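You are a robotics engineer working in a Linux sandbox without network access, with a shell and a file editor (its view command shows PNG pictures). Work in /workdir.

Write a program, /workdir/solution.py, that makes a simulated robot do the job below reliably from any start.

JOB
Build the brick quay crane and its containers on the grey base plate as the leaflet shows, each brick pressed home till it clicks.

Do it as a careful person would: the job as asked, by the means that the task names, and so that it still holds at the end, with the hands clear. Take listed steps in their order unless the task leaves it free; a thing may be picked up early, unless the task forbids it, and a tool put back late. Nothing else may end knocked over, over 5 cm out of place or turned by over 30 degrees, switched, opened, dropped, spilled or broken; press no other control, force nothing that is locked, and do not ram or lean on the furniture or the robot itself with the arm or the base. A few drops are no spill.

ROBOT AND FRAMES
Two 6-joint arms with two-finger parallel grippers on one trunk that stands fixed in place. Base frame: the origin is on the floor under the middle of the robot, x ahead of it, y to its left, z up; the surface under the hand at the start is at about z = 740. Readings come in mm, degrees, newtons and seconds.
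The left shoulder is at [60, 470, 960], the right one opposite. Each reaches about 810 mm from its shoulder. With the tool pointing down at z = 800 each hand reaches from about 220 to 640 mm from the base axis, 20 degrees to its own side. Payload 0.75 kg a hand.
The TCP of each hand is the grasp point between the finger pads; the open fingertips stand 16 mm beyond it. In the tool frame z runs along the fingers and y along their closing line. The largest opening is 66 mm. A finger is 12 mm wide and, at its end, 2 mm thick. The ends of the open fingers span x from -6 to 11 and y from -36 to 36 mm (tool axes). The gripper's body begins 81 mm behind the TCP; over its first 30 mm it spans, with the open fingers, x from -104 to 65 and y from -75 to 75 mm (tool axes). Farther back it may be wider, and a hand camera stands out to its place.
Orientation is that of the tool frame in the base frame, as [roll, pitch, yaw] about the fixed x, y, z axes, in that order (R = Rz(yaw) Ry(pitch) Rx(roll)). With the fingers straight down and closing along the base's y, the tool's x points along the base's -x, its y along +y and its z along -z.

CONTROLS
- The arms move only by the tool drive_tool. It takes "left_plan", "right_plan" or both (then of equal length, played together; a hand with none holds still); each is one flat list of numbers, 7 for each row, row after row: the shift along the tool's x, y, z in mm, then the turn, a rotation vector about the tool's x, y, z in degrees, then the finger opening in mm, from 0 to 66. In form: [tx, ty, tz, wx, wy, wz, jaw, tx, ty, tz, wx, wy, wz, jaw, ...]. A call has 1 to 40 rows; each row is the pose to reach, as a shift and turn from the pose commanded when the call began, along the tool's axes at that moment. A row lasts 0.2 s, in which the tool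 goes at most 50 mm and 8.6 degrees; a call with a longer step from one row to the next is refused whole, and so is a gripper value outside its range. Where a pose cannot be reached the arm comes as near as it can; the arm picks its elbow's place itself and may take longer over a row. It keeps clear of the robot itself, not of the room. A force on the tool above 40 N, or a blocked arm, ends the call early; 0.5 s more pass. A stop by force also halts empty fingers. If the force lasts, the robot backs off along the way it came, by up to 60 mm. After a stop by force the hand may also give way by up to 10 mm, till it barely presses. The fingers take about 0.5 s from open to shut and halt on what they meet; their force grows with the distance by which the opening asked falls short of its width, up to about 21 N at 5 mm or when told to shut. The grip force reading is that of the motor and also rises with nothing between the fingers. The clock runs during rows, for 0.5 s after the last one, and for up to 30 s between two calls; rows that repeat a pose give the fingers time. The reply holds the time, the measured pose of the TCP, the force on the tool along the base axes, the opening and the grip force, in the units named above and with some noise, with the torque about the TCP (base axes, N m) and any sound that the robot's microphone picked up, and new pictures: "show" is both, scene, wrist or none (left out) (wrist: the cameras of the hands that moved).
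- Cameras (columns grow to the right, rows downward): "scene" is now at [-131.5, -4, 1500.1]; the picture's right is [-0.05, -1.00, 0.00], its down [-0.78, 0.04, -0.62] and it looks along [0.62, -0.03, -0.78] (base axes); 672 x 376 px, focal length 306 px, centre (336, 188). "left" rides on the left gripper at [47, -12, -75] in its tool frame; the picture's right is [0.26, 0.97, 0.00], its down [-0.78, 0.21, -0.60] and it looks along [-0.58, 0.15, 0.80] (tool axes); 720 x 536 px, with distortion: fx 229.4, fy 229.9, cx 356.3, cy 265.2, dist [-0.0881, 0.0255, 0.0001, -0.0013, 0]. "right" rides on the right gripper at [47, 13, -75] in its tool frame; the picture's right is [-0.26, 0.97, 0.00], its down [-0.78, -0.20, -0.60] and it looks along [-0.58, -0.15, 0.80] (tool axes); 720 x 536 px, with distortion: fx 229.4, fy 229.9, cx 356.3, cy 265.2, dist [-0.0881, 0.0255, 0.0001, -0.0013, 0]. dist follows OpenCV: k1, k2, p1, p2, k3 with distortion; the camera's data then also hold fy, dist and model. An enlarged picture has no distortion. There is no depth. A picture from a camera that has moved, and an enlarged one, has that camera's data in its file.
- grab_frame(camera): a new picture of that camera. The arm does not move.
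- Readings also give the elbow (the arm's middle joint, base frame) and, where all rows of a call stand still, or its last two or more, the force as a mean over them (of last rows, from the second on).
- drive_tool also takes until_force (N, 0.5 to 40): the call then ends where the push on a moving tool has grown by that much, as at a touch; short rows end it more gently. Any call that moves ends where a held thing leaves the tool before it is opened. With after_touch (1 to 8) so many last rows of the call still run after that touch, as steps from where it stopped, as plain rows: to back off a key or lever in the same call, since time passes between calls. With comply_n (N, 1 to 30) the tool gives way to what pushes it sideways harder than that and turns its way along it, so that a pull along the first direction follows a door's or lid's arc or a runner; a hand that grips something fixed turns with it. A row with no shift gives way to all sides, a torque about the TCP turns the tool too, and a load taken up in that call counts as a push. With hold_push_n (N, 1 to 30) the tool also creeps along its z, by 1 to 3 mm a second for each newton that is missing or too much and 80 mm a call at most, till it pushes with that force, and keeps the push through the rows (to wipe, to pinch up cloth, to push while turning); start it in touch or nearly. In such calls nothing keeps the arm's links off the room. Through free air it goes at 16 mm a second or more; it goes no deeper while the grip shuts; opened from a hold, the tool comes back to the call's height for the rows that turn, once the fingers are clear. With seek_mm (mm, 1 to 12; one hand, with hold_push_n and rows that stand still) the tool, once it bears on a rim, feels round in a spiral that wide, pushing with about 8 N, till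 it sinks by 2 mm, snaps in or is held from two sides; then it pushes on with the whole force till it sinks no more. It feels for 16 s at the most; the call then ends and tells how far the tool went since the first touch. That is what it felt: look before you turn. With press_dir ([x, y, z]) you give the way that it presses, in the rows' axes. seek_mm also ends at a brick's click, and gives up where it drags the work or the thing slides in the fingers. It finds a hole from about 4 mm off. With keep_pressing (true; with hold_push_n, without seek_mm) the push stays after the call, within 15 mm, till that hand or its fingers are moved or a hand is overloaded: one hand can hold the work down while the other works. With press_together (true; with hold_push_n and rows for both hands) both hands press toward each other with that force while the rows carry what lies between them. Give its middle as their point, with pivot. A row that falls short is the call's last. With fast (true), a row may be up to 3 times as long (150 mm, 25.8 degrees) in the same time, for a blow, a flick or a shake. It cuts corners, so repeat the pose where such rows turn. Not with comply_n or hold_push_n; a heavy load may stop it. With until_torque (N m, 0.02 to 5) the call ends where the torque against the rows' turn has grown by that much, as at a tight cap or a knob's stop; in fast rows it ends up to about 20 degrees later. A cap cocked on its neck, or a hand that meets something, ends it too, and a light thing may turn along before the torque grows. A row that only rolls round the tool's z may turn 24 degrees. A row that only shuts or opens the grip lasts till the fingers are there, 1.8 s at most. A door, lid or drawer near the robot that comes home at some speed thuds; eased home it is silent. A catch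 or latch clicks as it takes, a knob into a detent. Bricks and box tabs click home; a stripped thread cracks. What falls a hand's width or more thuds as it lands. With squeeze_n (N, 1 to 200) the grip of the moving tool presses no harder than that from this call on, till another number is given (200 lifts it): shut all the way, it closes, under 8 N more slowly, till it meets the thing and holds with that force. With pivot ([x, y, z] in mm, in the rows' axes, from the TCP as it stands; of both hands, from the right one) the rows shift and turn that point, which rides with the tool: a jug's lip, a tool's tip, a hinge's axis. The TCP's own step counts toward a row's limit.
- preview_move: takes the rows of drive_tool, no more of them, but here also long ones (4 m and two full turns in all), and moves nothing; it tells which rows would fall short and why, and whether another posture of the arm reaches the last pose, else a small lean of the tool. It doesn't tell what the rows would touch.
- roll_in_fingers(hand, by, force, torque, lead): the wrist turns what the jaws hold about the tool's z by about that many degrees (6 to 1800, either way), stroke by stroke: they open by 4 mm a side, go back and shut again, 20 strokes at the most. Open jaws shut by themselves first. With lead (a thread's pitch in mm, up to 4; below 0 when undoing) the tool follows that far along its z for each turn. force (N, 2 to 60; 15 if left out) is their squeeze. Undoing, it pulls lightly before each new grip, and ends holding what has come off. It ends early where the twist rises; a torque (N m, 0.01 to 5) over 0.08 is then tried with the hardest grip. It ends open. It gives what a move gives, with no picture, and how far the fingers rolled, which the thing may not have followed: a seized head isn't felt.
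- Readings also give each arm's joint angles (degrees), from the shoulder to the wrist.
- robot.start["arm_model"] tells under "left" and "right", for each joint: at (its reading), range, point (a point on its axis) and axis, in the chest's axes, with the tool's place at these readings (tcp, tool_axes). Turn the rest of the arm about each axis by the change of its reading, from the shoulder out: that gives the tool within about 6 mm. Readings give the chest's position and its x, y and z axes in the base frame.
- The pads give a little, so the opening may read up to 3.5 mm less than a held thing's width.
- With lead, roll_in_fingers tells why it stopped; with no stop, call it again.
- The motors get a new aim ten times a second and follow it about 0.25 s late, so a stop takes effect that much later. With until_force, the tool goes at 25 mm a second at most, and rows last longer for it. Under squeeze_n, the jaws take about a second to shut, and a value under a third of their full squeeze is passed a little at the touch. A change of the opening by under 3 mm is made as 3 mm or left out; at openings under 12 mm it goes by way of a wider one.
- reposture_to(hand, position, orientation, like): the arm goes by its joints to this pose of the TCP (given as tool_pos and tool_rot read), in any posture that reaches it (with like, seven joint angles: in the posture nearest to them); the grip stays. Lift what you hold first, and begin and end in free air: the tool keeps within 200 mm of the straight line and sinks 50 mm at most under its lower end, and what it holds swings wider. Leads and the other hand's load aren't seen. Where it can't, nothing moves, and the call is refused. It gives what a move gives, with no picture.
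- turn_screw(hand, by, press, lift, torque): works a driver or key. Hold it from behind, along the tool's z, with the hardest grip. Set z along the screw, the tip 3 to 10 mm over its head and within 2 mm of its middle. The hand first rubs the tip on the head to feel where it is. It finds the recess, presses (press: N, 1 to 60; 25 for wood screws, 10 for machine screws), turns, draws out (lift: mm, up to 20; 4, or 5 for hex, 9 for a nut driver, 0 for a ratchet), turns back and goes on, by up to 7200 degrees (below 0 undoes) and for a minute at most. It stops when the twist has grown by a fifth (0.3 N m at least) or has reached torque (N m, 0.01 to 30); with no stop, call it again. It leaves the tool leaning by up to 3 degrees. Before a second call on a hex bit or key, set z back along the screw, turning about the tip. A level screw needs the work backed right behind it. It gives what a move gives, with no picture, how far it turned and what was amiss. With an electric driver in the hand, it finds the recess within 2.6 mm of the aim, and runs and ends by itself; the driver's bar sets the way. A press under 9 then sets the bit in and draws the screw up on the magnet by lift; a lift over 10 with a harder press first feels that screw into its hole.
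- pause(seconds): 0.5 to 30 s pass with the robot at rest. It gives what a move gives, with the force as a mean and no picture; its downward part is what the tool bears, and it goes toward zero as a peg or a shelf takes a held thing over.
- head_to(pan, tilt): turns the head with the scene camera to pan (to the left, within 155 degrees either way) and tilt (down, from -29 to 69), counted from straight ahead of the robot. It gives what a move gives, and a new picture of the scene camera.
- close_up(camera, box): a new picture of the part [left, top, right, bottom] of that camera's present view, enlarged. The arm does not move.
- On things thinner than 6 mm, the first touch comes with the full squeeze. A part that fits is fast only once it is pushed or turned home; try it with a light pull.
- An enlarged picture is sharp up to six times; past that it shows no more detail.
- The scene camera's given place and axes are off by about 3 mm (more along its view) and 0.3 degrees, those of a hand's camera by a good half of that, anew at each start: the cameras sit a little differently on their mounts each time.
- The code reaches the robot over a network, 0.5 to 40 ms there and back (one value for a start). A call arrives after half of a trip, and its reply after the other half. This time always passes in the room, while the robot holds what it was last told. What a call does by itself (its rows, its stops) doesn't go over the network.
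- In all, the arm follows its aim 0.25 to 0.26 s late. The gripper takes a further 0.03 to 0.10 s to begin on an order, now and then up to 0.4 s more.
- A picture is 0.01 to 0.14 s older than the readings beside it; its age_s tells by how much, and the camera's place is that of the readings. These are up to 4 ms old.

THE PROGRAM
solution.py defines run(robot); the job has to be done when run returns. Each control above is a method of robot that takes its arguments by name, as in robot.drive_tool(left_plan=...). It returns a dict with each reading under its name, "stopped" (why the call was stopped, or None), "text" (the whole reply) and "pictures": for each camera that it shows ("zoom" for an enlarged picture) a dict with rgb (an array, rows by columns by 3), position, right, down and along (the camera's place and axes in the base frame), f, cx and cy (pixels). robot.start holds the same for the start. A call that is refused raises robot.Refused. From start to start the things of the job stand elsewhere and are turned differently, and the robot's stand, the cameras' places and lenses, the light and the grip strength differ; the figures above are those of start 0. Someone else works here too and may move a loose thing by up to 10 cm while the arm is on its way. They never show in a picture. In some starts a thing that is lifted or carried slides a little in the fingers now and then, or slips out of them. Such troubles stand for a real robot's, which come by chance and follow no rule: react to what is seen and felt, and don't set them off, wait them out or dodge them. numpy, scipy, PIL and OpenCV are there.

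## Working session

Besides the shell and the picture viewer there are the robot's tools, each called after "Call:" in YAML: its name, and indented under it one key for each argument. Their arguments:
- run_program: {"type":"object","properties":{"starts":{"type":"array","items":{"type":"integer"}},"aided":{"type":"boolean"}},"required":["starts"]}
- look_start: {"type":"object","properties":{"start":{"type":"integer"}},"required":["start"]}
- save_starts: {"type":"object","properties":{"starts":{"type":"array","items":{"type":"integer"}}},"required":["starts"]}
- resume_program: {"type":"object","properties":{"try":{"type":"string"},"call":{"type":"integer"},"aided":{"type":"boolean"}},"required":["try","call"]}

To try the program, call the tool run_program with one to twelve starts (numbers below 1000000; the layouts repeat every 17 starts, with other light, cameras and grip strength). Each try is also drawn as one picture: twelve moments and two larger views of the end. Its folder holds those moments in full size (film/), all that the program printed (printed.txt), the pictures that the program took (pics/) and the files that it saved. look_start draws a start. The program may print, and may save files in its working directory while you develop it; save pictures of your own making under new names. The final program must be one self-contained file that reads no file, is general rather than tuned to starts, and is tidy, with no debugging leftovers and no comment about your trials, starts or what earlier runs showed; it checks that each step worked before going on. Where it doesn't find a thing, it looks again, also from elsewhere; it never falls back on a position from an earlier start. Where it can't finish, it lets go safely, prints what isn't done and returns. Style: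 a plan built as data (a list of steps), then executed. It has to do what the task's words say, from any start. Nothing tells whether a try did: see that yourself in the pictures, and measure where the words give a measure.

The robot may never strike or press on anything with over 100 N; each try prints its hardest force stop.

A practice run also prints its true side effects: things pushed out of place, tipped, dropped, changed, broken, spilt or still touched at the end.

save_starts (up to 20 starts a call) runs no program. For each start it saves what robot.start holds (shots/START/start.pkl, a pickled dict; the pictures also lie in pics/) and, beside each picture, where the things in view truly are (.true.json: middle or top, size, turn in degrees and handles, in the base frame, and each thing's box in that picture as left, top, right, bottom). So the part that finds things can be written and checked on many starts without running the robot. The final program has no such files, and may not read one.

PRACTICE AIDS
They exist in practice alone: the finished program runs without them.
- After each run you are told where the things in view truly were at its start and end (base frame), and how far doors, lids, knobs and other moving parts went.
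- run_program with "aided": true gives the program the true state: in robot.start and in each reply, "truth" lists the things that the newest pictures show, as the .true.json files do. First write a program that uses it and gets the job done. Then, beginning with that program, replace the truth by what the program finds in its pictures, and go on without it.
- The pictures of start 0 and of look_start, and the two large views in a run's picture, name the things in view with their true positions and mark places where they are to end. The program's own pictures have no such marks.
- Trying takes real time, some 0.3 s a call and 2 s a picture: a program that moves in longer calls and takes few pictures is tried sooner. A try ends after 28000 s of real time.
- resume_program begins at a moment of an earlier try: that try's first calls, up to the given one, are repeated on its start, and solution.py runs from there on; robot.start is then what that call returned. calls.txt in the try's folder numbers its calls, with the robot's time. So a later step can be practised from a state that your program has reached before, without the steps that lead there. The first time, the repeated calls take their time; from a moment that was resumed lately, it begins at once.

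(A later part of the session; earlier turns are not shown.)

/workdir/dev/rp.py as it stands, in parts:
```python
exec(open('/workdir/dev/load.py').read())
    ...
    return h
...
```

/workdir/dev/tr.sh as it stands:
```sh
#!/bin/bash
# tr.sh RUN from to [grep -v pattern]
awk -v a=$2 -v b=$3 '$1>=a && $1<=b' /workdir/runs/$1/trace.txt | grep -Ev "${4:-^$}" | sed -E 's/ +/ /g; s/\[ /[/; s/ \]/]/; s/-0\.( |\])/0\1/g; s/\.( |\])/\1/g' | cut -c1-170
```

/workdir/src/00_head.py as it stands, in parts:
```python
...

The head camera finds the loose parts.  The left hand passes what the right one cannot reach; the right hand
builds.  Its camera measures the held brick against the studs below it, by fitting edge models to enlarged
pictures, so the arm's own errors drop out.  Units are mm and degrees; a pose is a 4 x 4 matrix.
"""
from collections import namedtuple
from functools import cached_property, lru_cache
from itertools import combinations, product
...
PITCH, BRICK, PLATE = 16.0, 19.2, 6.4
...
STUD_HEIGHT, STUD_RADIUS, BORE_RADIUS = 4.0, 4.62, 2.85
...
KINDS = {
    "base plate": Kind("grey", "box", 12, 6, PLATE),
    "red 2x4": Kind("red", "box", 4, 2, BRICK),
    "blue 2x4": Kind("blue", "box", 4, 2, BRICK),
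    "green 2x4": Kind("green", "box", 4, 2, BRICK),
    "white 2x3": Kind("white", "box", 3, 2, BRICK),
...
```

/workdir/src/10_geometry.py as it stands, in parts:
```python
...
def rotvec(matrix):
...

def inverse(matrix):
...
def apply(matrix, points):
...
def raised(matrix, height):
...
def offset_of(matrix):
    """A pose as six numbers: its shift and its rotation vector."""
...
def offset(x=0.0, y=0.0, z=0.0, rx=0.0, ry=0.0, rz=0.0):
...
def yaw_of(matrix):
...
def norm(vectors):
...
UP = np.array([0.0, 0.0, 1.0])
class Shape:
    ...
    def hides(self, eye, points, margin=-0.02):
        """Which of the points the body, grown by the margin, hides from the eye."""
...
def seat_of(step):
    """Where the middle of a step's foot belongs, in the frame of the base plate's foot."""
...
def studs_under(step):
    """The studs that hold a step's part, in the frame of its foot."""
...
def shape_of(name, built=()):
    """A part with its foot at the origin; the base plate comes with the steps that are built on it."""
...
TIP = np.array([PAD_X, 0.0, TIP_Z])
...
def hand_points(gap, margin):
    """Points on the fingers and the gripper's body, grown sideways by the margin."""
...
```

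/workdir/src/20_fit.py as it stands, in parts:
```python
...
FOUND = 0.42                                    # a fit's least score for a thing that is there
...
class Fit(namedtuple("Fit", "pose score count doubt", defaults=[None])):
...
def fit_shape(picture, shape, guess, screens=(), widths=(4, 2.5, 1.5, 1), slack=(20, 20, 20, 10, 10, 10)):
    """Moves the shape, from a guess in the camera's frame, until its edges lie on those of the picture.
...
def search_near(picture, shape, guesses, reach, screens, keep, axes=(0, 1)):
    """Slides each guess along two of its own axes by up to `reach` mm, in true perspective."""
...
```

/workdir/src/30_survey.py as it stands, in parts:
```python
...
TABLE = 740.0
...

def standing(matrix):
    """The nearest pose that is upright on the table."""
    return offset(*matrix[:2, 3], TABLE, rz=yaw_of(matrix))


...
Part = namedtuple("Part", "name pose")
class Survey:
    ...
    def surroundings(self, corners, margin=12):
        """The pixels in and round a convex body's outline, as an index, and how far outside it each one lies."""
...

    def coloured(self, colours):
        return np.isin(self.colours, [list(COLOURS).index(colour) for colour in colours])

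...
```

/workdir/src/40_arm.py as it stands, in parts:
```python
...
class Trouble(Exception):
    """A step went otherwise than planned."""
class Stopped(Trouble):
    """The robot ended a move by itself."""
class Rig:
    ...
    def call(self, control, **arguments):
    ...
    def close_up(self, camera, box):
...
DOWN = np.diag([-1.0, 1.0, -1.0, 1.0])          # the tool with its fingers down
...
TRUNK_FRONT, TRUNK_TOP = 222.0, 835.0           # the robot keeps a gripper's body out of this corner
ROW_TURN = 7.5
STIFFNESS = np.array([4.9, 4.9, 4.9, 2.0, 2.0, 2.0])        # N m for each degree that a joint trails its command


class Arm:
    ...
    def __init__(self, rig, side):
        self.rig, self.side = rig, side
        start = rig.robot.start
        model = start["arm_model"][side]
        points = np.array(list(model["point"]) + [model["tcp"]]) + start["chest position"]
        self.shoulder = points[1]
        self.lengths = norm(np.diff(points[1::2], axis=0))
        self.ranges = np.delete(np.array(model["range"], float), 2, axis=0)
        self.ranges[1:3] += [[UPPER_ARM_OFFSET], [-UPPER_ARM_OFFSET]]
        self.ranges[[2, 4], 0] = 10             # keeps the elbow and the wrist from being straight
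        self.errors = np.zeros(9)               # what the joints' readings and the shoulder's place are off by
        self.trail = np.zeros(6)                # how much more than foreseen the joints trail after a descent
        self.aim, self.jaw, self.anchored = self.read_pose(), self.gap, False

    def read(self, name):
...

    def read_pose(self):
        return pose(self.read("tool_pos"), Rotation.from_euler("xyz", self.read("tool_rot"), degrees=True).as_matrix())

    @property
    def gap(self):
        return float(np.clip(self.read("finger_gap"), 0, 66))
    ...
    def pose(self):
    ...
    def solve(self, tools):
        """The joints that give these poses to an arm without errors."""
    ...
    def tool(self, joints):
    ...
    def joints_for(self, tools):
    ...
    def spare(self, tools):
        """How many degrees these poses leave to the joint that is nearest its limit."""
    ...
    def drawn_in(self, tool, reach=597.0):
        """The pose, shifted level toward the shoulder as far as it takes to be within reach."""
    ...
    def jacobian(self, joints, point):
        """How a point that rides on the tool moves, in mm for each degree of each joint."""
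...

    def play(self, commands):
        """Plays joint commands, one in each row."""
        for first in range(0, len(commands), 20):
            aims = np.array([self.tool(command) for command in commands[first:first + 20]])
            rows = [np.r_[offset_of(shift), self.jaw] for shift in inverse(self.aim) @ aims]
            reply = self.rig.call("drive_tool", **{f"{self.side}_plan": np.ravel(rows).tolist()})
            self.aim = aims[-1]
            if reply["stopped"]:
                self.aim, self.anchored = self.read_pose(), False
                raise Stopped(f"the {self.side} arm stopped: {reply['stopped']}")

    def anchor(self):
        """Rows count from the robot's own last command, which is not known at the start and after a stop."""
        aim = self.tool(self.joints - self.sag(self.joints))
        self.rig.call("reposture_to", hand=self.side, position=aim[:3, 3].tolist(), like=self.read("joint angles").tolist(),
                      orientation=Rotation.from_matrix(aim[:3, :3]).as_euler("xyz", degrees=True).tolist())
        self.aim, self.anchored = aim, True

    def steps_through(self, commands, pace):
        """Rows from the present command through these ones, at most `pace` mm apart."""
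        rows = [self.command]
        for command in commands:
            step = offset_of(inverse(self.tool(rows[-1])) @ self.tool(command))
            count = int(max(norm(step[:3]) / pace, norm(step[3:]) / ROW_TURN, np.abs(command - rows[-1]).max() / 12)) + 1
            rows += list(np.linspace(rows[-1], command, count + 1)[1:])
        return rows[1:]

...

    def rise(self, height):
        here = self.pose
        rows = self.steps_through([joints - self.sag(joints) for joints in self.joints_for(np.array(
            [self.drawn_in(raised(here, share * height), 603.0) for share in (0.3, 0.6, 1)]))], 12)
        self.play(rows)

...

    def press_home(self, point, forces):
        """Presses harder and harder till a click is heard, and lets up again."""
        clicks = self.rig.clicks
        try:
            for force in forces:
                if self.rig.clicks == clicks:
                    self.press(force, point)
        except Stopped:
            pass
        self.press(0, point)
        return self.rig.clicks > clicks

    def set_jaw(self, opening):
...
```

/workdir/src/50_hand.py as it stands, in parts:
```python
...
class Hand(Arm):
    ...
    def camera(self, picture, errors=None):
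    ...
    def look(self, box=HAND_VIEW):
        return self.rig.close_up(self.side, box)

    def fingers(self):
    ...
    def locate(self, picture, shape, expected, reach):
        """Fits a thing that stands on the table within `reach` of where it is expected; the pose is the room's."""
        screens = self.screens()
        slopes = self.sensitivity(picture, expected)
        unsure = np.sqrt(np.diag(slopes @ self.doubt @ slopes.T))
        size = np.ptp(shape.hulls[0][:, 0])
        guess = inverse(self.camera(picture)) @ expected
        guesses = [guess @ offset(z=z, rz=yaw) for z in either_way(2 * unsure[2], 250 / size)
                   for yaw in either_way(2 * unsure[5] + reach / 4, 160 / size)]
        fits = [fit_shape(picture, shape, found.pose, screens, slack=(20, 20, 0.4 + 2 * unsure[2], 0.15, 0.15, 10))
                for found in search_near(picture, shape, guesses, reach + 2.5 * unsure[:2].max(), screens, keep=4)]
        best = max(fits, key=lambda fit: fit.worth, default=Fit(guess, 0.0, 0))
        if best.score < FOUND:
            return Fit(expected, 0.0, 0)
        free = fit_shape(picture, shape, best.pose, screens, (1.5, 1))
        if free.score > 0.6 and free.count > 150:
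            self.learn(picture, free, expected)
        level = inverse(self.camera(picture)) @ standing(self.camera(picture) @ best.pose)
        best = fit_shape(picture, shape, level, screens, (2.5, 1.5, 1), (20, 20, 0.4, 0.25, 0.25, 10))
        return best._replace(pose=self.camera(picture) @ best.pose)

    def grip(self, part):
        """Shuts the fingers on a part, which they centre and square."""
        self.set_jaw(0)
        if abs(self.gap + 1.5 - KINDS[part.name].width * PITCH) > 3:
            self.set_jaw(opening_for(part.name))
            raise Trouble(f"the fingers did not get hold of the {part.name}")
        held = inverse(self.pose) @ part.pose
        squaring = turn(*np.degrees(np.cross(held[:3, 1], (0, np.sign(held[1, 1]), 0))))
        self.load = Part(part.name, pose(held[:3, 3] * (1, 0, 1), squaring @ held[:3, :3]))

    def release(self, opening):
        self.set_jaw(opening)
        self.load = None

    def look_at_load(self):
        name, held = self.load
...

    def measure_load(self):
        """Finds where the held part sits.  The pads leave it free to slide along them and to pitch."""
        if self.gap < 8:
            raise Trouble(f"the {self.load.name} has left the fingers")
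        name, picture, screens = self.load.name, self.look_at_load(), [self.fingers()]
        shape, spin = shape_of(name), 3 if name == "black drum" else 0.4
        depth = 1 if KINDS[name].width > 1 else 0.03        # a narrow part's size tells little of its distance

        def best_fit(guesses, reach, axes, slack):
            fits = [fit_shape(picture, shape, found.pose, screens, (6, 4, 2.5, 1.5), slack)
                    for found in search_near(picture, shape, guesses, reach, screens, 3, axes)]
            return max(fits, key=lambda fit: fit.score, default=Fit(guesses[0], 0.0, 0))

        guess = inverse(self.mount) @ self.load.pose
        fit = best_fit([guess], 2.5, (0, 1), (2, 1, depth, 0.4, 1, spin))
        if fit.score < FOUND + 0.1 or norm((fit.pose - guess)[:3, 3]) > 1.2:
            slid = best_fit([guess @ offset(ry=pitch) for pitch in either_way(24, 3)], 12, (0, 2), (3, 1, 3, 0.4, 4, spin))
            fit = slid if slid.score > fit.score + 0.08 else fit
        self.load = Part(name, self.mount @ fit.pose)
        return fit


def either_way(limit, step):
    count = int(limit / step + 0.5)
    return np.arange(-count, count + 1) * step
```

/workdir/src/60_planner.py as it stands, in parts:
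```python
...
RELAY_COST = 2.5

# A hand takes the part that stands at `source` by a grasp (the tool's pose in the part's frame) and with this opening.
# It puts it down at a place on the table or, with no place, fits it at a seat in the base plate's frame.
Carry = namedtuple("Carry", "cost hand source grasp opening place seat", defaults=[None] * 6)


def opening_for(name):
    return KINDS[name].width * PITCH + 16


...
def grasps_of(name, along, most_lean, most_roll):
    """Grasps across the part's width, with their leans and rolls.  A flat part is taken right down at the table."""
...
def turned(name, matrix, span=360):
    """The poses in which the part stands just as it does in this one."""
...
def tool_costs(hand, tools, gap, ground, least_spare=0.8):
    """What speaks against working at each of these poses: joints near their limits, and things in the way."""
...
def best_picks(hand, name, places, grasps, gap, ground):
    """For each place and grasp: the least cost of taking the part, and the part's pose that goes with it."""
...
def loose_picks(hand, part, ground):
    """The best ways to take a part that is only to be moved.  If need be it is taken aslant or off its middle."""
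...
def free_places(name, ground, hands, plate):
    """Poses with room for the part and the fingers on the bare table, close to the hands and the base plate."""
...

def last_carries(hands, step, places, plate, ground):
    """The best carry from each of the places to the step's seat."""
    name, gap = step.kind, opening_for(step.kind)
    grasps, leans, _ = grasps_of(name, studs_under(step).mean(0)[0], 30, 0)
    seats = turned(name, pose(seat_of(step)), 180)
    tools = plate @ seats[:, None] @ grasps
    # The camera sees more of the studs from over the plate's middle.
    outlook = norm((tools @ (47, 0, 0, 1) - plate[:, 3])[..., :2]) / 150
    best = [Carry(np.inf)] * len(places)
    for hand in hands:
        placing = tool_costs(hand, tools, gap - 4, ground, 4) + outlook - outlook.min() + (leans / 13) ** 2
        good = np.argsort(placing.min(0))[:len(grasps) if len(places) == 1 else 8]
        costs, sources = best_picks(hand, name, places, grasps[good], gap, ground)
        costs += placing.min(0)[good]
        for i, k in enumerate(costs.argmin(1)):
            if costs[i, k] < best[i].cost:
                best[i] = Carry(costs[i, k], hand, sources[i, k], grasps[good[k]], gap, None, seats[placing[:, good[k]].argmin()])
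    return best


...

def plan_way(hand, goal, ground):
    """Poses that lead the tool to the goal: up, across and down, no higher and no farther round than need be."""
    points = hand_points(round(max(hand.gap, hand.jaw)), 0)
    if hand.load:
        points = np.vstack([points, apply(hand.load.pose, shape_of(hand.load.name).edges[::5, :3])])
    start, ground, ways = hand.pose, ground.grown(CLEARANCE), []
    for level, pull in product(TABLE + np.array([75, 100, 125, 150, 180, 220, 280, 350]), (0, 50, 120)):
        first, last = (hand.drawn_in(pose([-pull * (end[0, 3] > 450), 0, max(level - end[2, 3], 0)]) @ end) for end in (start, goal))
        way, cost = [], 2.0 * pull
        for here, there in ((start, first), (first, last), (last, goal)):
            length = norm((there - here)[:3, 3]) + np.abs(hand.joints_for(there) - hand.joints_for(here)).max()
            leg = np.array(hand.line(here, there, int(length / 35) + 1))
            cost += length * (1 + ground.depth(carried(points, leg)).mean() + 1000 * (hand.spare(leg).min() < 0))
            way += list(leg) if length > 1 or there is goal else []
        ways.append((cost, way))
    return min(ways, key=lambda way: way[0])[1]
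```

```bash
cd /workdir && dev/tr.sh 018_start12 364 385; dev/tr.sh 018_start12 598 620; dev/tr.sh 018_start16 415 445 'locate|load'; python3 - <<'EOF'
import pickle,numpy as np
np.set_printoptions(precision=2,suppress=True,linewidth=200)
L=pickle.load(open('/workdir/runs/018_start16/log.pkl','rb'))
for i in range(405,450):
    d=L[i]['notes'].get('descend')
    if d: print(i+1,d['side'],d['goal'],d['got']-d['goal'],d['trail'])
L=pickle.load(open('/workdir/runs/018_start12/log.pkl','rb'))
for i in (364,365,366,367,368,600,601,602,603): print(i+1,L[i]['control'],L[i].get('right_tool_pos'),L[i].get('right_wrist_force'),L[i].get('right_joint angles'))
EOF
```

```text
 364 fitted True
 364 == STEP 10 yellow 2x2 t=569
 364 pick right yellow 2x2 [298.6 -109.4 31.5] tilt 0
 367 locate 0.91 229 [-8.8 8.5 0.2 0 0 -18.1]
 368 >> ['stopped in row 8 (right hand): the force on the tool passed its limit at 40 N (the readings are from after the stop); the commanded pose is now the measured one
 368 !!!! descend the right arm stopped: stopped in row 8 (right hand): the force on the tool passed its limit at 40 N (the readings are from after the stop); the command
 378 survey plate [356.4 -85 -94] loose 9 built 10
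 378 == STEP 10 yellow 2x2 t=587
 378 pick right yellow 2x2 [285.9 -109.9 13.4] tilt 0
 380 locate 0.89 229 [1.2 3.1 0.1 0 0 0]
 381 descend miss [-0.7 1.1 0.4] Fz 3.50
 382 locate 0.85 229 [0.3 -0.1 -0.2 0.1 -0.1 0.1]
 383 grip 30.40
 385 load 0.73 202 [0.3 0.1 -0.2 0.1 0.1 0] gap 30.40
 385 fit_on right
 598 fitted True
 598 == STEP 18 orange lamp t=973
 598 pick right orange lamp [301.5 -56.5 30] tilt 6
 602 locate 0.83 113 [-2.9 4.2 0.1 0.1 -0.1 0]
 603 >> ['stopped in row 11 (right hand): the force on the tool passed its limit at 40 N (the readings are from after the stop); the commanded pose is now the measured on
 603 !!!! descend the right arm stopped: stopped in row 11 (right hand): the force on the tool passed its limit at 40 N (the readings are from after the stop); the comman
 613 survey plate [355.9 -57.3 -98.6] loose 1 built 18
 613 == STEP 18 orange lamp t=993
 613 pick right orange lamp [296.9 -56.5 165] tilt 0
 616 locate 0.73 113 [0.9 -2.3 0.1 0 0 0]
 617 descend miss [-1.9 1.1 0.6] Fz 3.70
 618 locate 0.52 114 [-0.4 -0.5 -0.1 -0.1 0.1 0]
 619 descend miss [0.4 1.2 0.2] Fz 3.40
 620 locate 0.54 114 [-0.3 0.3 -0.1 -0.1 0 -0.2]
 415 press 0 moved [-0.1 0.1 0] F [3.9 2.3 1 ]
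 419 fitted True
 419 == STEP 15 white roof t=669
 419 pick right white roof [370 62.2 54.7] tilt 12
 423 descend miss [-1.4 -0.5 1.1] Fz 5.90
 425 grip 30.70
 427 fit_on right
 430 rivals [708, 276, 3, 246, -121]
 432 descend miss [-0.3 0.1 0.6] Fz 2.50
 432 rel [-0.1 -0.3 3.2 0.2 0.1 0] miss 0.39
 434 rel [0.1 0 3.3 0.2 0.1 -0.1] miss 0.16
 435 >> ['heard: click']
 435 press 12 moved [-0.2 -0.3 -3.3] F [1 0.3 11.5]
 436 press 0 moved [0 0 0] F [6 4.9 1.6]
 440 fitted True
 440 == STEP 16 blue slope t=703
 440 pick left blue slope [569.7 134.3 -122.3] tilt 7
 444 descend miss [-5 -1.3 -3.6] Fz 9.90
410 right [ 39.69  42.09  78.14  -0.23  60.65 132.17] [-0.1   0.05 -0.15  0.34  0.22 -0.14] [-0.13 -0.15  0.15  0.02 -0.16 -0.13]
423 right [60.06 71.49 38.87 -1.26 58.34  7.05] [-0.   -0.2   0.15  0.3   0.27  0.18] [-0.12 -0.16  0.13  0.11 -0.   -0.09]
432 right [ 43.63  46.28  68.46  -8.87  74.47 139.62] [ 0.05 -0.2   0.22 -0.02 -0.18  0.13] [-0.09 -0.19  0.2   0.08 -0.06 -0.05]
444 left [-35.65  73.39  33.52   1.64  64.6   88.86] [-0.26 -0.05  0.75 -0.32 -0.1   0.02] [-0.25 -0.03  0.5  -0.26  0.06 -0.1 ]
446 left [-35.73  73.59  33.05   1.79  65.    88.83] [ 0.01  0.45 -0.21 -0.03 -0.05 -0.08] [-0.24  0.36  0.32 -0.29  0.01 -0.17]
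448 left [-35.73  73.47  33.26   1.81  64.86  88.84] [-0.11  0.31  0.14  0.13 -0.31  0.13] [-0.33  0.62  0.43 -0.18 -0.25 -0.05]
365 drive_tool [331.8, -469.8, 1084.9] [1.9, 1.1, -5.9] [0.4, -16.6, 0.0, 102.7, -0.5, 93.6, 0.5]
366 drive_tool [293.8, -108.7, 821.0] [-3.3, -5.3, 3.8] [57.2, 26.3, 0.0, 101.0, -0.2, 51.2, 25.6]
367 close_up None None None
368 drive_tool [293.9, -103.1, 802.7] [2.6, 3.2, 4.5] [57.3, 26.9, 0.0, 104.7, 0.6, 42.0, 47.1]
369 reposture_to [293.9, -103.1, 802.8] [-0.4, -0.2, 1.5] [57.3, 26.9, 0.0, 104.7, 0.6, 42.0, 47.1]
601 drive_tool [299.7, -54.3, 823.9] [-3.7, -7.4, 3.1] [59.1, 37.0, 0.0, 81.0, 2.5, 65.8, 28.0]
602 close_up None None None
603 drive_tool [301.1, -44.2, 800.8] [0.2, -1.5, 3.3] [59.3, 38.7, 0.0, 82.7, 3.3, 58.8, 30.0]
604 reposture_to [301.2, -44.2, 800.9] [3.7, 6.4, -0.9] [59.3, 38.7, 0.0, 82.7, 3.3, 58.9, 30.0]
```

```bash
cd /workdir && cat dev/lag.py; python3 dev/lag.py 2>&1 | tail -30; ls -la /tmp/a.png
```

```text
exec(open('/workdir/dev/rp.py').read())
D=[]
for a in sys.argv[1:]:
  for d in sorted(glob.glob('/workdir/runs/'+a)):
    n=startof(d); L=pickle.load(open(d+'/log.pkl','rb')); rig=Rig(FakeRobot(n)); A={s:Arm(rig,s) for s in ('left','right')}; last=None
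    for i,e in enumerate(L):
        k=e['notes'].get('descend')
        if k and not e['extra']:
            a=A[k['side']]; q=k['goal']; rates=a.jacobian(q,TIP)
            way=max([np.r_[np.linalg.solve(rates[:,:3],25*UP-rates[:,3:]@w),w] for w in ((2,2,2),(2,-2,2))],key=lambda w:w[2])
            first=last is None or norm(last-q)>4; last=q
            D.append(dict(n=n,i=i+1,side=k['side'],q=q,lag=k['got']-k['cmd'],way=way,sag=a.sag(q),miss=rates@(k['got']-q),first=first,held=e[k['side']+'_gripper_force']>5,trail=k['trail'],rates=rates,T=a.tool(q)))
G=lambda k:np.array([d[k] for d in D])
if __name__=='__main__':
    lag,way,q,sag,miss,first,held=map(G,'lag way q sag miss first held'.split())
    for nm,m in (('first free',first&~held),('first held',first&held),('again held',~first&held)): print(nm,m.sum(),miss[m].mean(0),miss[m].std(0),'lat<.7: %.2f'%(norm(miss[m][:,:2])<.7).mean())
    def plot(x,y,xr,yr,t):
        im=np.full((330,480,3),255,np.uint8)
        for v in np.arange(np.ceil(yr[0]*2)/2,yr[1],.5): Y=int(330*(yr[1]-v)/(yr[1]-yr[0])); cv2.line(im,(0,Y),(480,Y),(210,)*3); cv2.putText(im,'%.1f'%v,(445,Y),0,.4,(0,0,0))
        for a,b,h,s in zip(x,y,held,G('side')): cv2.circle(im,(int(480*(a-xr[0])/(xr[1]-xr[0])),int(330*(yr[1]-b)/(yr[1]-yr[0]))),2,(255,0,0) if h else (0,0,255),-1 if s=='right' else 1)
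        cv2.putText(im,t+' x:%s'%(xr,),(5,15),0,.5,(0,0,0)); return im
    mont([plot(way[:,0],lag[:,0],(-2,1),(-1,1),'swing/way'),plot(sag[:,1],lag[:,1],(.6,1.8),(-.5,1.5),'sh/sag'),plot(q[:,2],lag[:,2],(10,140),(-.5,1.5),'elbow/q2'),plot(q[:,3],lag[:,3],(-80,80),(-1,1),'roll/q3'),plot(q[:,1]+q[:,2]+q[:,4]+50*np.sign(way[:,4]),lag[:,4],(80,260),(-1,1),'pitch/tot+50sgn'),plot(q[:,5],lag[:,5],(-180,180),(-1,1),'roll2/q5')],3)
    print(np.percentile(way,[0,5,50,95,100],axis=0)); print(np.percentile(G('trail'),[0,5,50,95,100],axis=0))
Traceback (most recent call last):
  File "/workdir/dev/lag.py", line 16, in <module>
    for nm,m in (('first free',first&~held),('first held',first&held),('again held',~first&held)): print(nm,m.sum(),miss[m].mean(0),miss[m].std(0),'lat<.7: %.2f'%(norm(miss[m][:,:2])<.7).mean())
                                     ^^^^^
TypeError: ufunc 'invert' not supported for the input types, and the inputs could not be safely coerced to any supported types according to the casting rule ''safe''
-rw-r--r-- 1 agent agent 666654 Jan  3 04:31 /tmp/a.png
```

```bash
cd /workdir && python3 dev/lag.py '018*' 2>&1 | tail -30
```

```text
first free 158 [-0.23 -0.13 -0.04] [1.07 0.94 1.24] lat<.7: 0.28
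first held 163 [0.14 0.08 1.2 ] [0.86 1.1  0.69] lat<.7: 0.40
again held 171 [0.07 0.03 1.32] [0.57 0.59 0.43] lat<.7: 0.53
[[-1.05 -8.01  2.73  2.   -2.    2.  ]
 [-0.82 -5.93  3.04  2.   -2.    2.  ]
 [-0.72 -4.69  3.82  2.   -2.    2.  ]
 [-0.48 -4.37  4.67  2.   -2.    2.  ]
 [ 0.09 -3.98  5.38  2.   -2.    2.  ]]
[[-0.33 -0.54 -0.82 -0.76 -1.06 -0.55]
 [-0.15 -0.2  -0.4  -0.33 -0.39 -0.31]
 [-0.04  0.01 -0.04 -0.06  0.06 -0.08]
 [ 0.08  0.31  0.62  0.16  0.34  0.15]
 [ 0.21  0.88  1.85  0.87  0.79  0.76]]
```

View /tmp/a.png

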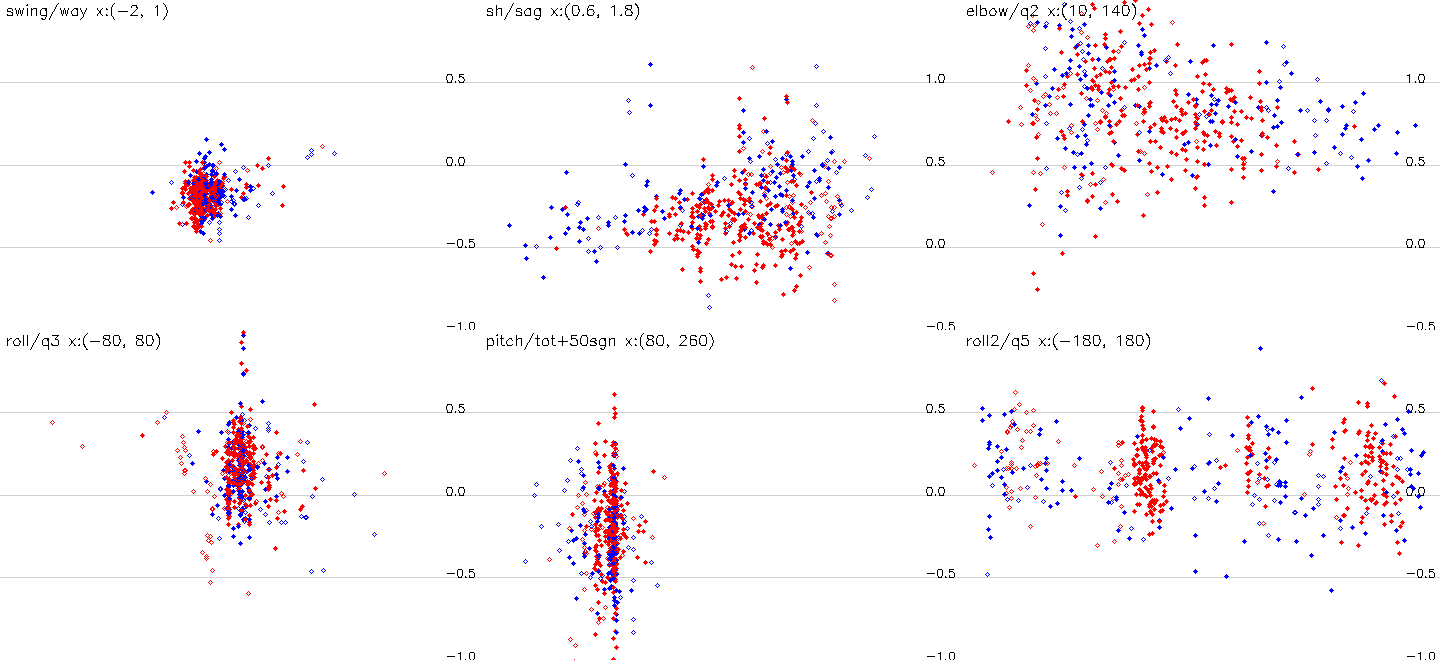

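```bash
cd /workdir && python3 - <<'EOF'
import glob,re
for d in sorted(glob.glob('runs/018*')+glob.glob('runs/017*')):
    L=open(d+'/trace.txt').read().split('\n'); rel=None
    for i,l in enumerate(L):
        if '== STEP' in l: kind=' '.join(l.split()[4:-1])
        if ' rel ' in l: rel=l; clicked=False; mv=[]
        if 'click' in l: clicked=True
        m=re.search(r'press (\d+) moved \[(.*?)\]',l)
        if m and m[1]!='0': mv.append(m[2].split()[-1])
        if m and m[1]=='0' and not clicked:
            nxt=[x for x in L[i+1:i+5] if ' rel ' in x or ' load ' in x]
            f=lambda s:re.sub(' +',' ',s[s.index('['):]).replace('[ ','[')
            print(d[5:],l.split()[0],kind,f(rel),mv,'->',' | '.join(f(x).split('gap')[0] for x in nxt))
EOF
python3 dev/pr.py '018*'
```

```text
018_start0 645 orange lamp [-0.1 -0.7 4.3 0.1 0.4 -0.2] miss 0.66 ['-0.3', '-0.9', '-0.4'] -> [0.3 0.1 2. 0.2 -5.4 0. ]  | [-0.6 -0.7 5.1 0.5 -5.1 -0.1] miss 0.94
018_start12 38 red 2x4 [0.8 0.2 3.7 0. -0.1 -0.1] miss 0.88 ['-0.1', '-0.', '-0.2'] -> [0. -0. 0.2 -0.1 -0.1 -0. ]  | [0.8 0.5 4. 0.2 -0.1 -0.1] miss 0.94
018_start12 142 black 2x2 [0.4 0.6 3.2 0.2 0.1 0.2] miss 0.69 ['-0.2', '-0.1', '-0.5'] -> [-0.1 0. 0.8 -0. 0.2 -0. ]  | [0.9 -0. 3.6 0.2 0.3 -0.2] miss 0.95
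018_start12 160 black 2x2 [0.6 0.4 3.4 0.1 0.6 -0.2] miss 0.76 ['-0.2', '-0.', '-1.'] -> [-0. 0. 1.1 0. -0.2 0. ]  | [0.4 0.5 3.6 0.3 0.5 -0.2] miss 0.71
018_start16 132 black 2x2 [0.2 0.8 4.1 0. -0.2 0.1] miss 0.82 ['-0.3', '-0.1', '-0.1'] -> [-0.1 -0. 0.3 -0.5 0.5 0.1]  | [-0.4 0.8 3.9 -0.3 0.2 0.3] miss 0.91
018_start16 329 yellow beam [0.3 -0.4 4.2 -0.1 -0.4 -0.4] miss 0.72 ['-1.1', '-0.4', '-15.3'] -> [-5.4 -0.2 15.4 -0. 5. -0.1]  | [-2.4 -0.9 -1.7 -1.3 3.3 -0.2] miss 2.66
018_start16 341 yellow beam [-2.4 -0.9 -1.7 -1.3 3.3 -0.2] miss 2.66 ['-2.4', '-0.1'] -> 
018_start16 506 blue slope [0.3 0.7 4.5 -0.1 -0.2 -0. ] miss 0.75 ['0.', '0.', '-0.2'] -> [0. -0. 0. -0.2 -0.1 -0. ]  | [-0.1 1.4 6. -0.2 -0.2 -0.3] miss 1.44
018_start3 204 white 2x3 [-0.7 -0.1 4.3 0.2 -0.2 0.1] miss 0.77 ['-0.1', '-0.1', '-0.1'] -> [0. -0. 0.2 -0.2 -0.2 -0. ]  | [-0.9 -0. 4.2 -0. -0.4 0.2] miss 0.96
018_start3 217 white 2x3 [-0.4 -0.7 4.4 -0. 0.2 -0.3] miss 0.90 ['-0.2', '0.', '-0.1'] -> [0.1 0. 0. 0.1 -0.6 -0. ]  | [-0.6 -0.5 4.1 0.3 -0.2 -0.2] miss 0.83
018_start3 391 yellow beam [0.1 -0.5 3.7 0. -0.2 -0.2] miss 0.64 ['-0.4', '-0.8', '-17.9'] -> [-5.7 -0.3 13.9 -0. 4.9 -0.5]  | [-2.3 -0.5 -1.3 -1.4 3. -0.4] miss 2.52
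018_start3 400 yellow beam [-0.2 -0.5 2.8 -0.4 -0.4 0. ] miss 0.63 ['-3.4', '-12.4', '-15.9'] -> 
018_start5 183 green 2x4 [0.7 -0.2 3.8 0.1 -0.2 -0.2] miss 0.81 ['-0.3', '-0.1', '-0.1'] -> [-0.1 -0. 0.1 -0. 0.4 -0.1]  | [0.6 -0.7 3.6 0.3 0.1 0. ] miss 0.90
018_start5 365 yellow beam [-0.1 -0.7 3.8 0.1 0.1 0. ] miss 0.75 ['-0.9', '-0.4', '-2.3'] -> [0.1 -0. 0.4 0.1 -0.4 -0.1]  | [-0.4 -0.6 0.9 -0.1 -0.5 0.1] miss 0.78
018_start5 378 yellow beam [-0.4 -0.6 0.9 -0.1 -0.5 0.1] miss 0.78 ['-0.4', '-0.', '-0.1'] -> 
018_start5 476 clear 2x2 [-0.6 -0. 4.4 -0.2 0.3 -0.2] miss 0.63 ['-0.4', '-0.1', '0.'] -> [0.2 -0. 0.4 0.3 -1.4 -0.1]  | [-1. 0.1 4.2 -0.7 0.1 -0.7] miss 1.14
018_start6 246 yellow 2x2 [-0.1 -0.6 4.5 0.2 -0.5 0.1] miss 0.63 ['-0.1', '-0.2', '-0.2'] -> [-0. 0.1 0.2 0.4 0.3 -0.1]  | [-0.1 -0.7 4.4 0.5 -0.4 -0.5] miss 0.81
018_start6 255 yellow 2x2 [0.1 -0.2 4.3 0.2 0.1 -0.3] miss 0.29 ['-0.1', '-0.', '0.'] -> [-0. 0. 0. 0. 0.1 0. ]  | [0. -0.3 4.2 0.2 0.1 -0.3] miss 0.30
018_start6 383 yellow beam [0.5 -0.1 4.1 -0.1 0.2 0. ] miss 0.50 ['-0.5', '-0.3', '-1.1'] -> [-0.1 -0.1 1. 0.2 0.2 -0.3]  | [0.2 -0.5 3. 0.2 0. 0.1] miss 0.67
018_start6 464 red 2x2 [-0.7 0.3 4.6 0.2 0.4 -0.2] miss 0.82 ['-0.4', '-0.2', '-0.4'] -> [0.2 -0.1 0.2 -0.2 -1. 0.1]  | [-0.5 -0.3 4. 0.2 -1. 0. ] miss 0.58
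018_start6 473 red 2x2 [-0.7 0.1 4.5 0.3 0.3 -0.2] miss 0.73 ['-0.4', '-0.2', '-0.1'] -> [0.2 -0. 0.3 -0.2 -0.9 -0. ]  | [-0.6 -0. 4.1 0.4 -0.9 0.3] miss 0.59
018_start6 562 blue slope [-0.4 -0.1 4.4 0.2 -0.1 -0.2] miss 0.41 ['-0.3', '-0.1', '-0.2'] -> [0.1 -0. 0.5 -0.2 -0.6 -0. ]  | [-0.6 -0.3 4.4 0.3 -0.9 0. ] miss 0.67
018_start8 53 red 2x4 [-0.3 0.5 4.1 0.1 -0.1 -0.7] miss 0.88 ['-0.', '-0.1', '0.'] -> [0.1 -0. 0.1 -0.2 -0.2 0. ]  | [-1.1 1.4 4.2 -0.1 -0.2 -0.5] miss 2.01
018_start8 595 blue slope [-0.5 0. 4.5 -0.1 -0.1 -0.1] miss 0.53 ['-0.4', '-0.2', '-0.2'] -> [-0.1 -0. 0.4 0.1 0.4 -0.1]  | [-0.9 0.2 3.9 -0.4 -0. 0. ] miss 0.96
red 2x4       taps 2.6 max 6 click at {20: 4, 26: 4} fail ['0.88', '0.88'] push []
blue 2x4      taps 1.6 max 2 click at {20: 3, 26: 5} fail [] push []
black bollard taps 1.9 max 2 click at {12: 7} fail [] push []
black 2x2     taps 3.9 max 16 click at {12: 12, 20: 2} fail ['0.69', '0.76', '0.82'] push []
green 2x4     taps 2.1 max 8 click at {20: 7} fail ['0.81'] push []
white 2x3     taps 2.0 max 5 click at {12: 1, 20: 6} fail ['0.77', '0.90'] push []
yellow 2x2    taps 2.1 max 6 click at {12: 20, 20: 8} fail ['0.63', '0.29'] push []
yellow beam   taps 3.7 max 8 click at {20: 1, 26: 3} fail ['0.72', '0.64', '0.63', '0.75', '0.50'] push [(24.0, False), (24.0, True), (30.0, False)]
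blue 2x2      taps 1.7 max 2 click at {12: 4, 20: 2} fail [] push []
red 2x2       taps 2.0 max 5 click at {12: 4, 20: 2} fail ['0.82', '0.73'] push []
clear 2x2     taps 2.2 max 5 click at {12: 2, 20: 4} fail ['0.63'] push []
white roof    taps 1.5 max 2 click at {12: 3, 20: 3} fail [] push []
blue slope    taps 2.6 max 7 click at {12: 4, 26: 1} fail ['0.75', '0.41', '0.53'] push []
black drum    taps 3.8 max 10 click at {12: 4} fail [] push []
orange lamp   taps 2.5 max 4 click at {12: 3, 20: 1} fail ['0.66'] push []
[(0, 23, 23), (0.2, 41, 42), (0.4, 29, 32), (0.6, 23, 35), (0.8, 4, 10), (1, 0, 0)]
```

```bash
cd /workdir && python3 - <<'EOF'
p='src/40_arm.py'; s=open(p).read()
s=s.replace("""        self.aim, self.jaw, self.anchored = self.read_pose(), self.gap, False
""","""        self.exact = None                       # the tool's pose as a picture gives it, until the arm moves again
        self.goal = None                        # where a descent that has just ended was to lead
        self.aim, self.jaw, self.anchored = self.read_pose(), self.gap, False
""")
s=s.replace("""    def read_pose(self):
        return pose(self.read("tool_pos"), Rotation.from_euler("xyz", self.read("tool_rot"), degrees=True).as_matrix())
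""","""    def read_pose(self):
        if self.exact is not None:
            return self.exact
        return pose(self.read("tool_pos"), Rotation.from_euler("xyz", self.read("tool_rot"), degrees=True).as_matrix())
""")
a=s.index("    def play(self"); b=s.index("    def steps_through")
s=s[:a]+'''    def play(self, commands):
        """Plays joint commands, one in each row."""
        self.exact = self.goal = None
        for first in range(0, len(commands), 20):
            aims = np.array([self.tool(command) for command in commands[first:first + 20]])
            rows = [np.r_[offset_of(shift), self.jaw] for shift in inverse(self.aim) @ aims]
            reply = self.rig.call("drive_tool", **{f"{self.side}_plan": np.ravel(rows).tolist()})
            self.aim = aims[-1]
            self.anchored &= "out of reach" not in reply["text"]
            if reply["stopped"]:
                self.aim, self.anchored = self.read_pose(), False
                raise Stopped(f"the {self.side} arm was {reply['stopped']}")

    def anchor(self):
        """Rows count from the robot's own last command, which is not known at the start and after a stop."""
        self.aim = self.read_pose()
        for lift in (0, 8, 20):
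            aim = raised(self.tool(self.joints - self.sag(self.joints)), lift)
            angles = Rotation.from_matrix(aim[:3, :3]).as_euler("xyz", degrees=True)
            with suppress(Trouble):
                self.rig.call("reposture_to", hand=self.side, position=aim[:3, 3].tolist(),
                              orientation=angles.tolist(), like=self.read("joint angles").tolist())
                self.aim, self.anchored, self.exact = aim, True, None
                return

'''+s[b:]
a=s.index("    def rise(self"); b=s.index("    def press_home")
s=s[:a]+'''    def rising(self, heights):
        """Commands that go straight up.  The first one takes up the shoulder's slack, so that nothing is dragged."""
        postures = self.joints_for(np.array([self.drawn_in(raised(self.pose, up), 604.0) for up in (0, *heights)]))
        return [joints - self.sag(joints) * (1, 1.9, 1, 1, 1, 1) for joints in postures]

    def rise(self, height):
        self.play(self.steps_through(self.rising(height * np.array([0.3, 0.6, 1])), 12))

    def descend(self, goal, lands=False):
        """Comes straight down to the goal, slowly and with each joint turning one way, so that friction repeats."""
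        if self.spare(goal) < 0:
            raise Trouble(f"the {self.side} arm cannot reach that far")
        joints = self.joints_for(goal)
        rates, sag = self.jacobian(joints, TIP), self.sag(joints)
        way = np.r_[np.linalg.solve(rates[:, :3], DESCENT * UP - rates[:, 3:] @ WRIST_WAY), WRIST_WAY]
        command = joints - sag - np.clip(way, -1, 1) * (0.17, 0.7 * sag[1], 0.45, 0.15, 0.2, 0.15) - self.trail
        lift_off = self.rising([9]) if self.pose[2, 3] < goal[2, 3] + DESCENT / 2 else []
        way_down = [command + share * way for share in np.linspace(0.9, 0, 10)]
        self.play(self.steps_through(lift_off + [command + way], 15) + way_down)
        if self.anchored:
            miss = (apply(self.pose, TIP) - apply(goal, TIP)) * (1, 1, not lands)
            self.trail += np.linalg.pinv(rates) @ miss * (0.45 if norm(miss) < 1.5 else 0.85)
            self.trail, self.goal = np.clip(self.trail, -0.7, 0.7), goal

    def pushing(self, joints, force, point, ways):
        """The command that pushes down with a point on the tool, while the joints turn these ways (1, 0 or -1)."""
        torques = -force * np.degrees(self.jacobian(joints, point)[2]) / 1000
        return joints - self.sag(joints) * (1 - 0.7 * ways) + torques / STIFFNESS

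    def press(self, force, point):
        rows = list(np.linspace(self.command, self.pushing(self.joints, force, point, np.sign(force)), 6)[1:])
        self.play(rows + rows[-1:])

    def drag(self, shift):
        """Slides what the fingertips rest on over the table."""
        postures = self.joints_for(np.array([pose(share * shift) @ self.pose for share in np.linspace(0, 1, 14)]))
        ways = np.sign(postures[-1] - postures[0])
        self.play(self.steps_through([self.pushing(joints, 7, TIP, ways) for joints in postures], 10))
        self.press(0, TIP)

'''+s[b:]
s=s.replace("""        try:
            for force in forces:
                if self.rig.clicks == clicks:
                    self.press(force, point)
        except Stopped:
            pass
""","""        with suppress(Stopped):
            for force in forces:
                if self.rig.clicks == clicks:
                    self.press(force, point)
""")
s=s.replace("ROW_TURN = 7.5\n","ROW_TURN = 7.5\nDESCENT, WRIST_WAY = 25.0, (2, -2, 2)           # a descent's length, and how far the wrist's joints turn in it\n")
open(p,'w').write(s)

p='src/00_head.py'; s=open(p).read()
s=s.replace("from functools","from contextlib import suppress\nfrom functools")
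s=s.replace("""The head camera finds the loose parts.  The left hand passes what the right one cannot reach; the right hand
builds.  Its camera measures the held brick against the studs below it, by fitting edge models to enlarged
pictures, so the arm's own errors drop out.  Units are mm and degrees; a pose is a 4 x 4 matrix.
""","""The head camera finds the base plate and the loose parts.  Either hand builds; a part that it cannot take well is
first moved to a better place on the table.  The hand's camera measures the held part against the studs below it,
by fitting edge models to enlarged pictures, so the arm's own errors drop out.  A part counts as built when it has
clicked.  Units are mm, degrees and newtons; a pose is a 4 x 4 matrix.
""")
open(p,'w').write(s)

p='src/30_survey.py'; s=open(p).read()
s=s.replace('''def standing(matrix):
    """The nearest pose that is upright on the table."""
    return offset(*matrix[:2, 3], TABLE, rz=yaw_of(matrix))''','''def standing(matrix, height=TABLE):
    """The nearest pose that is upright at this height."""
    return offset(*matrix[:2, 3], height, rz=yaw_of(matrix))''')
s=s.replace('''    def coloured(self, colours):''','''    def hides(self, part):
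        """Whether something else than the table shows where the part should be."""
        pixels, outside = self.surroundings(apply(part.pose, shape_of(part.name).hulls[0]))
        return np.sum(self.table[pixels][outside < 0]) <= 0.6 * np.sum(outside < 0)

    def coloured(self, colours):''')
open(p,'w').write(s)
EOF
```

```text
(no output)
```

```bash
cd /workdir && python3 - <<'EOF'
p='src/40_arm.py'; s=open(p).read()
a=s.index("    def descend(self"); b=s.index("    def pushing")
s=s[:a]+'''    def descend(self, goal, beyond=0.0):
        """Comes straight down to the goal, slowly and with each joint turning one way, so that friction repeats.

        To land on something there, it aims a little beyond.  What it misses by is made up for in the next descent.
        """
        if self.spare(goal) < 0:
            raise Trouble(f"the {self.side} arm cannot reach that far")
        joints = self.joints_for(raised(goal, -beyond))
        rates, sag = self.jacobian(joints, TIP), self.sag(joints)
        way = np.r_[np.linalg.solve(rates[:, :3], DESCENT * UP - rates[:, 3:] @ WRIST_WAY), WRIST_WAY]
        command = joints - sag - np.clip(way, -1, 1) * (0.17, 0.7 * sag[1], 0.45, 0.15, 0.2, 0.15) - self.trail
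        lift_off = self.rising([9]) if self.pose[2, 3] < goal[2, 3] + DESCENT / 2 else []
        way_down = [command + share * way for share in np.linspace(0.9, 0, 10)]
        self.play(self.steps_through(lift_off + [command + way], 15) + way_down)
        miss = apply(self.pose, TIP) - apply(goal, TIP)
        if self.anchored and norm(miss) < 9:
            miss[2] = 0 if beyond and miss[2] < 0.6 else miss[2] + beyond / 2
            self.trail += np.linalg.pinv(rates) @ miss * (0.45 if norm(miss) < 1.5 else 0.85)
            self.trail, self.goal = np.clip(self.trail, -0.8, 0.8), goal

'''+s[b:]
open(p,'w').write(s)

p='src/50_hand.py'; s=open(p).read()
s=s.replace("""        return self.rig.close_up(self.side, box)
""","""        picture = self.rig.close_up(self.side, box)
        self.exact = picture.pose @ inverse(self.given_mount)
        if self.goal is not None:
            self.trail[5] += 0.6 * rotvec(inverse(self.goal) @ self.pose)[2]
            self.goal = None
        return picture
""")
s=s.replace("standing(self.camera(picture) @ best.pose)","standing(self.camera(picture) @ best.pose, expected[2, 3])")
a=s.index("    def grip(self"); b=s.index("    def release")
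s=s[:a]+'''    def grip(self, part):
        """Shuts the fingers on a part, which they centre and partly square.  Gives the ways in which it may sit."""
        opening, held = self.jaw, inverse(self.pose) @ part.pose
        self.set_jaw(0)
        if not KINDS[part.name].width * PITCH - 4.5 < self.gap < opening - 5:
            self.set_jaw(opening)
            raise Trouble(f"the fingers did not get hold of the {part.name}")
        pinched = apply(held, apply(inverse(held), TIP - 6 * UP) * (1, 0, 1))
        roll, _, twist = np.degrees(np.arcsin(np.cross(held[:3, 1], (0, np.sign(held[1, 1]), 0))))
        shares = product(*(np.linspace(angle, 0, int(abs(angle) / 3.5) + 1) for angle in (roll, twist)))
        ways = [offset(*pinched * (1, 0, 1), rx=rx, rz=rz) @ pose(-pinched) @ held for rx, rz in shares]
        self.load = Part(part.name, ways[0])
        return ways

'''+s[b:]
a=s.index("    def measure_load(self"); b=s.index("def either_way")
s=s[:a]+'''    def measure_load(self, ways=None):
        """Finds where the held part sits.  The pads leave it free to slide along them and to pitch."""
        name = self.load.name
        if self.gap < 8:
            self.load = None
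            raise Trouble(f"the {name} has left the fingers")
        shape, picture, screens = shape_of(name), self.look_at_load(), [self.fingers()]
        guesses = inverse(self.mount) @ np.array(ways or [self.load.pose])
        skew = 0.4 if len(guesses) == 1 else 2
        spin = 3 if name == "black drum" else skew
        depth = 1 if KINDS[name].width > 1 else 0.03        # a narrow part's size tells little of its distance

        def best_fit(guesses, reach, axes, slack):
            fits = [fit_shape(picture, shape, found.pose, screens, (6, 4, 2.5, 1.5), slack)
                    for found in search_near(picture, shape, guesses, reach, screens, 3, axes)]
            return max(fits, key=lambda fit: fit.score, default=Fit(guesses[0], 0.0, 0))

        fit = best_fit(guesses, 2.5, (0, 1), (2, 1, depth, skew, 1, spin))
        if len(guesses) == 1 and (fit.score < FOUND + 0.1 or norm((fit.pose - guesses[0])[:3, 3]) > 1.2):
            pitched = [guesses[0] @ offset(ry=pitch) for pitch in either_way(24, 3)]
            slid = best_fit(pitched, 12, (0, 2), (3, 1, 3, skew, 4, spin))
            fit = slid if slid.score > max(fit.score + 0.08, FOUND) else fit
        if fit.score > FOUND - 0.1:
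            self.load = Part(name, self.mount @ fit.pose)
        return fit

    @property
    def overhang(self):
        """How far the fingertips reach below the held part's foot."""
        return -apply(inverse(self.load.pose), hand_points(round(self.gap), 0))[:, 2].min()


'''+s[b:]
open(p,'w').write(s)

p='src/60_planner.py'; s=open(p).read()
a=s.index("# A hand takes the part"); b=s.index("def opening_for")
s=s[:a]+'''# A hand takes the part that stands at `source` by a grasp (the tool's pose in the part's frame) and with this opening.
# It fits it at a seat in the base plate's frame or, with no seat, puts it down at the best of the places.
Carry = namedtuple("Carry", "cost hand source grasp opening seat places", defaults=[None] * 6)
Places = namedtuple("Places", "poses costs")


'''+s[b:]
a=s.index("def last_carries"); b=s.index("def plan_way")
s=s[:a]+'''def fitting_costs(hand, step, plate, ground):
    """The seats and the grasps for a step, and what speaks against each pair of them."""
    grasps, leans, _ = grasps_of(step.kind, studs_under(step).mean(0)[0], 30, 0)
    seats = turned(step.kind, pose(seat_of(step)), 180)
    tools = plate @ seats[:, None] @ grasps
    # The camera sees more of the studs from over the plate's middle.
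    outlook = norm((tools @ (47, 0, 0, 1) - plate[:, 3])[..., :2]) / 150
    costs = tool_costs(hand, tools, opening_for(step.kind) - 4, ground, 4)
    return seats, grasps, costs + outlook - outlook.min() + (leans / 13) ** 2


def last_carries(hands, step, places, plate, ground):
    """The best carry from each of the places to the step's seat."""
    best, opening = [Carry(np.inf)] * len(places), opening_for(step.kind)
    for hand in hands:
        seats, grasps, fitting = fitting_costs(hand, step, plate, ground)
        good = np.argsort(fitting.min(0))[:len(grasps) if len(places) == 1 else 8]
        costs, sources = best_picks(hand, step.kind, places, grasps[good], opening, ground)
        costs += fitting.min(0)[good]
        for i, k in enumerate(costs.argmin(1)):
            if costs[i, k] < best[i].cost:
                seat = seats[fitting[:, good[k]].argmin()]
                best[i] = Carry(costs[i, k], hand, sources[i, k], grasps[good[k]], opening, seat)
    return best


def best_place(hand, name, grasp, opening, places, ground):
    """The least cost of putting a part down by this grasp, and the part's pose that goes with it."""
    poses = turned(name, places.poses[:, None])
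    costs = tool_costs(hand, poses @ grasp, opening, ground, 3) + places.costs[:, None]
    return costs.min(), poses.reshape(-1, 4, 4)[costs.argmin()]


def best_relay(hands, step, part, plate, ground, later_ground):
    """The best carry to a free place, counting what it will cost to go on from there when the step is due."""
    poses, best = free_places(part.name, later_ground, hands, plate), Carry(np.inf)
    onward = [carry.cost for carry in last_carries(hands, step, poses, plate, later_ground)]
    places = Places(poses, np.minimum(onward, 10 + norm((poses - plate)[:, :2, 3]) / 100))
    picks = [pick for hand in hands for pick in loose_picks(hand, part, ground)]
    for pick in sorted(picks, key=lambda pick: pick.cost):
        if RELAY_COST + pick.cost + places.costs.min(initial=np.inf) < best.cost:
            cost = RELAY_COST + pick.cost + best_place(pick.hand, part.name, pick.grasp, pick.opening, places, ground)[0]
            best = min(best, pick._replace(cost=cost, places=places), key=lambda carry: carry.cost)
    return best


def next_carry(hands, step, part, plate, ground):
    """The first carry on the cheapest way of a loose part to its seat."""
    direct, = last_carries(hands, step, part.pose[None], plate, ground)
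    if direct.cost < RELAY_COST:
        return direct
    return min(direct, best_relay(hands, step, part, plate, ground, ground), key=lambda carry: carry.cost)


def best_poke(hands, spots, ground, shift=(0, 0, 0)):
    """The hand and the pose in which shut fingers best stand on one of these spots, also once it has been shifted."""
    options = np.array(list(product(range(0, 360, 90), either_way(30, 6), either_way(14, 7))))
    tools = spots[:, None] @ np.array([offset(rz=yaw) @ offset(rx=roll) @ offset(ry=lean) @ DOWN @ pose(-TIP)
                                       for yaw, lean, roll in options])
    costs = np.array([tool_costs(hand, raised(tools, STUD_HEIGHT + 3), 0, ground, 3)
                      + 100 * (hand.spare(pose(shift) @ tools) < 3)
                      + norm(hand.joints_for(tools) - hand.joints) / 200 for hand in hands])
    costs += (options[:, 1] / 13) ** 2 + (options[:, 2] / 6) ** 2
    which, *best = np.unravel_index(costs.argmin(), costs.shape)
    return hands[which], tools[tuple(best)]


'''+s[b:]
open(p,'w').write(s)
EOF
```

```text
(no output)
```

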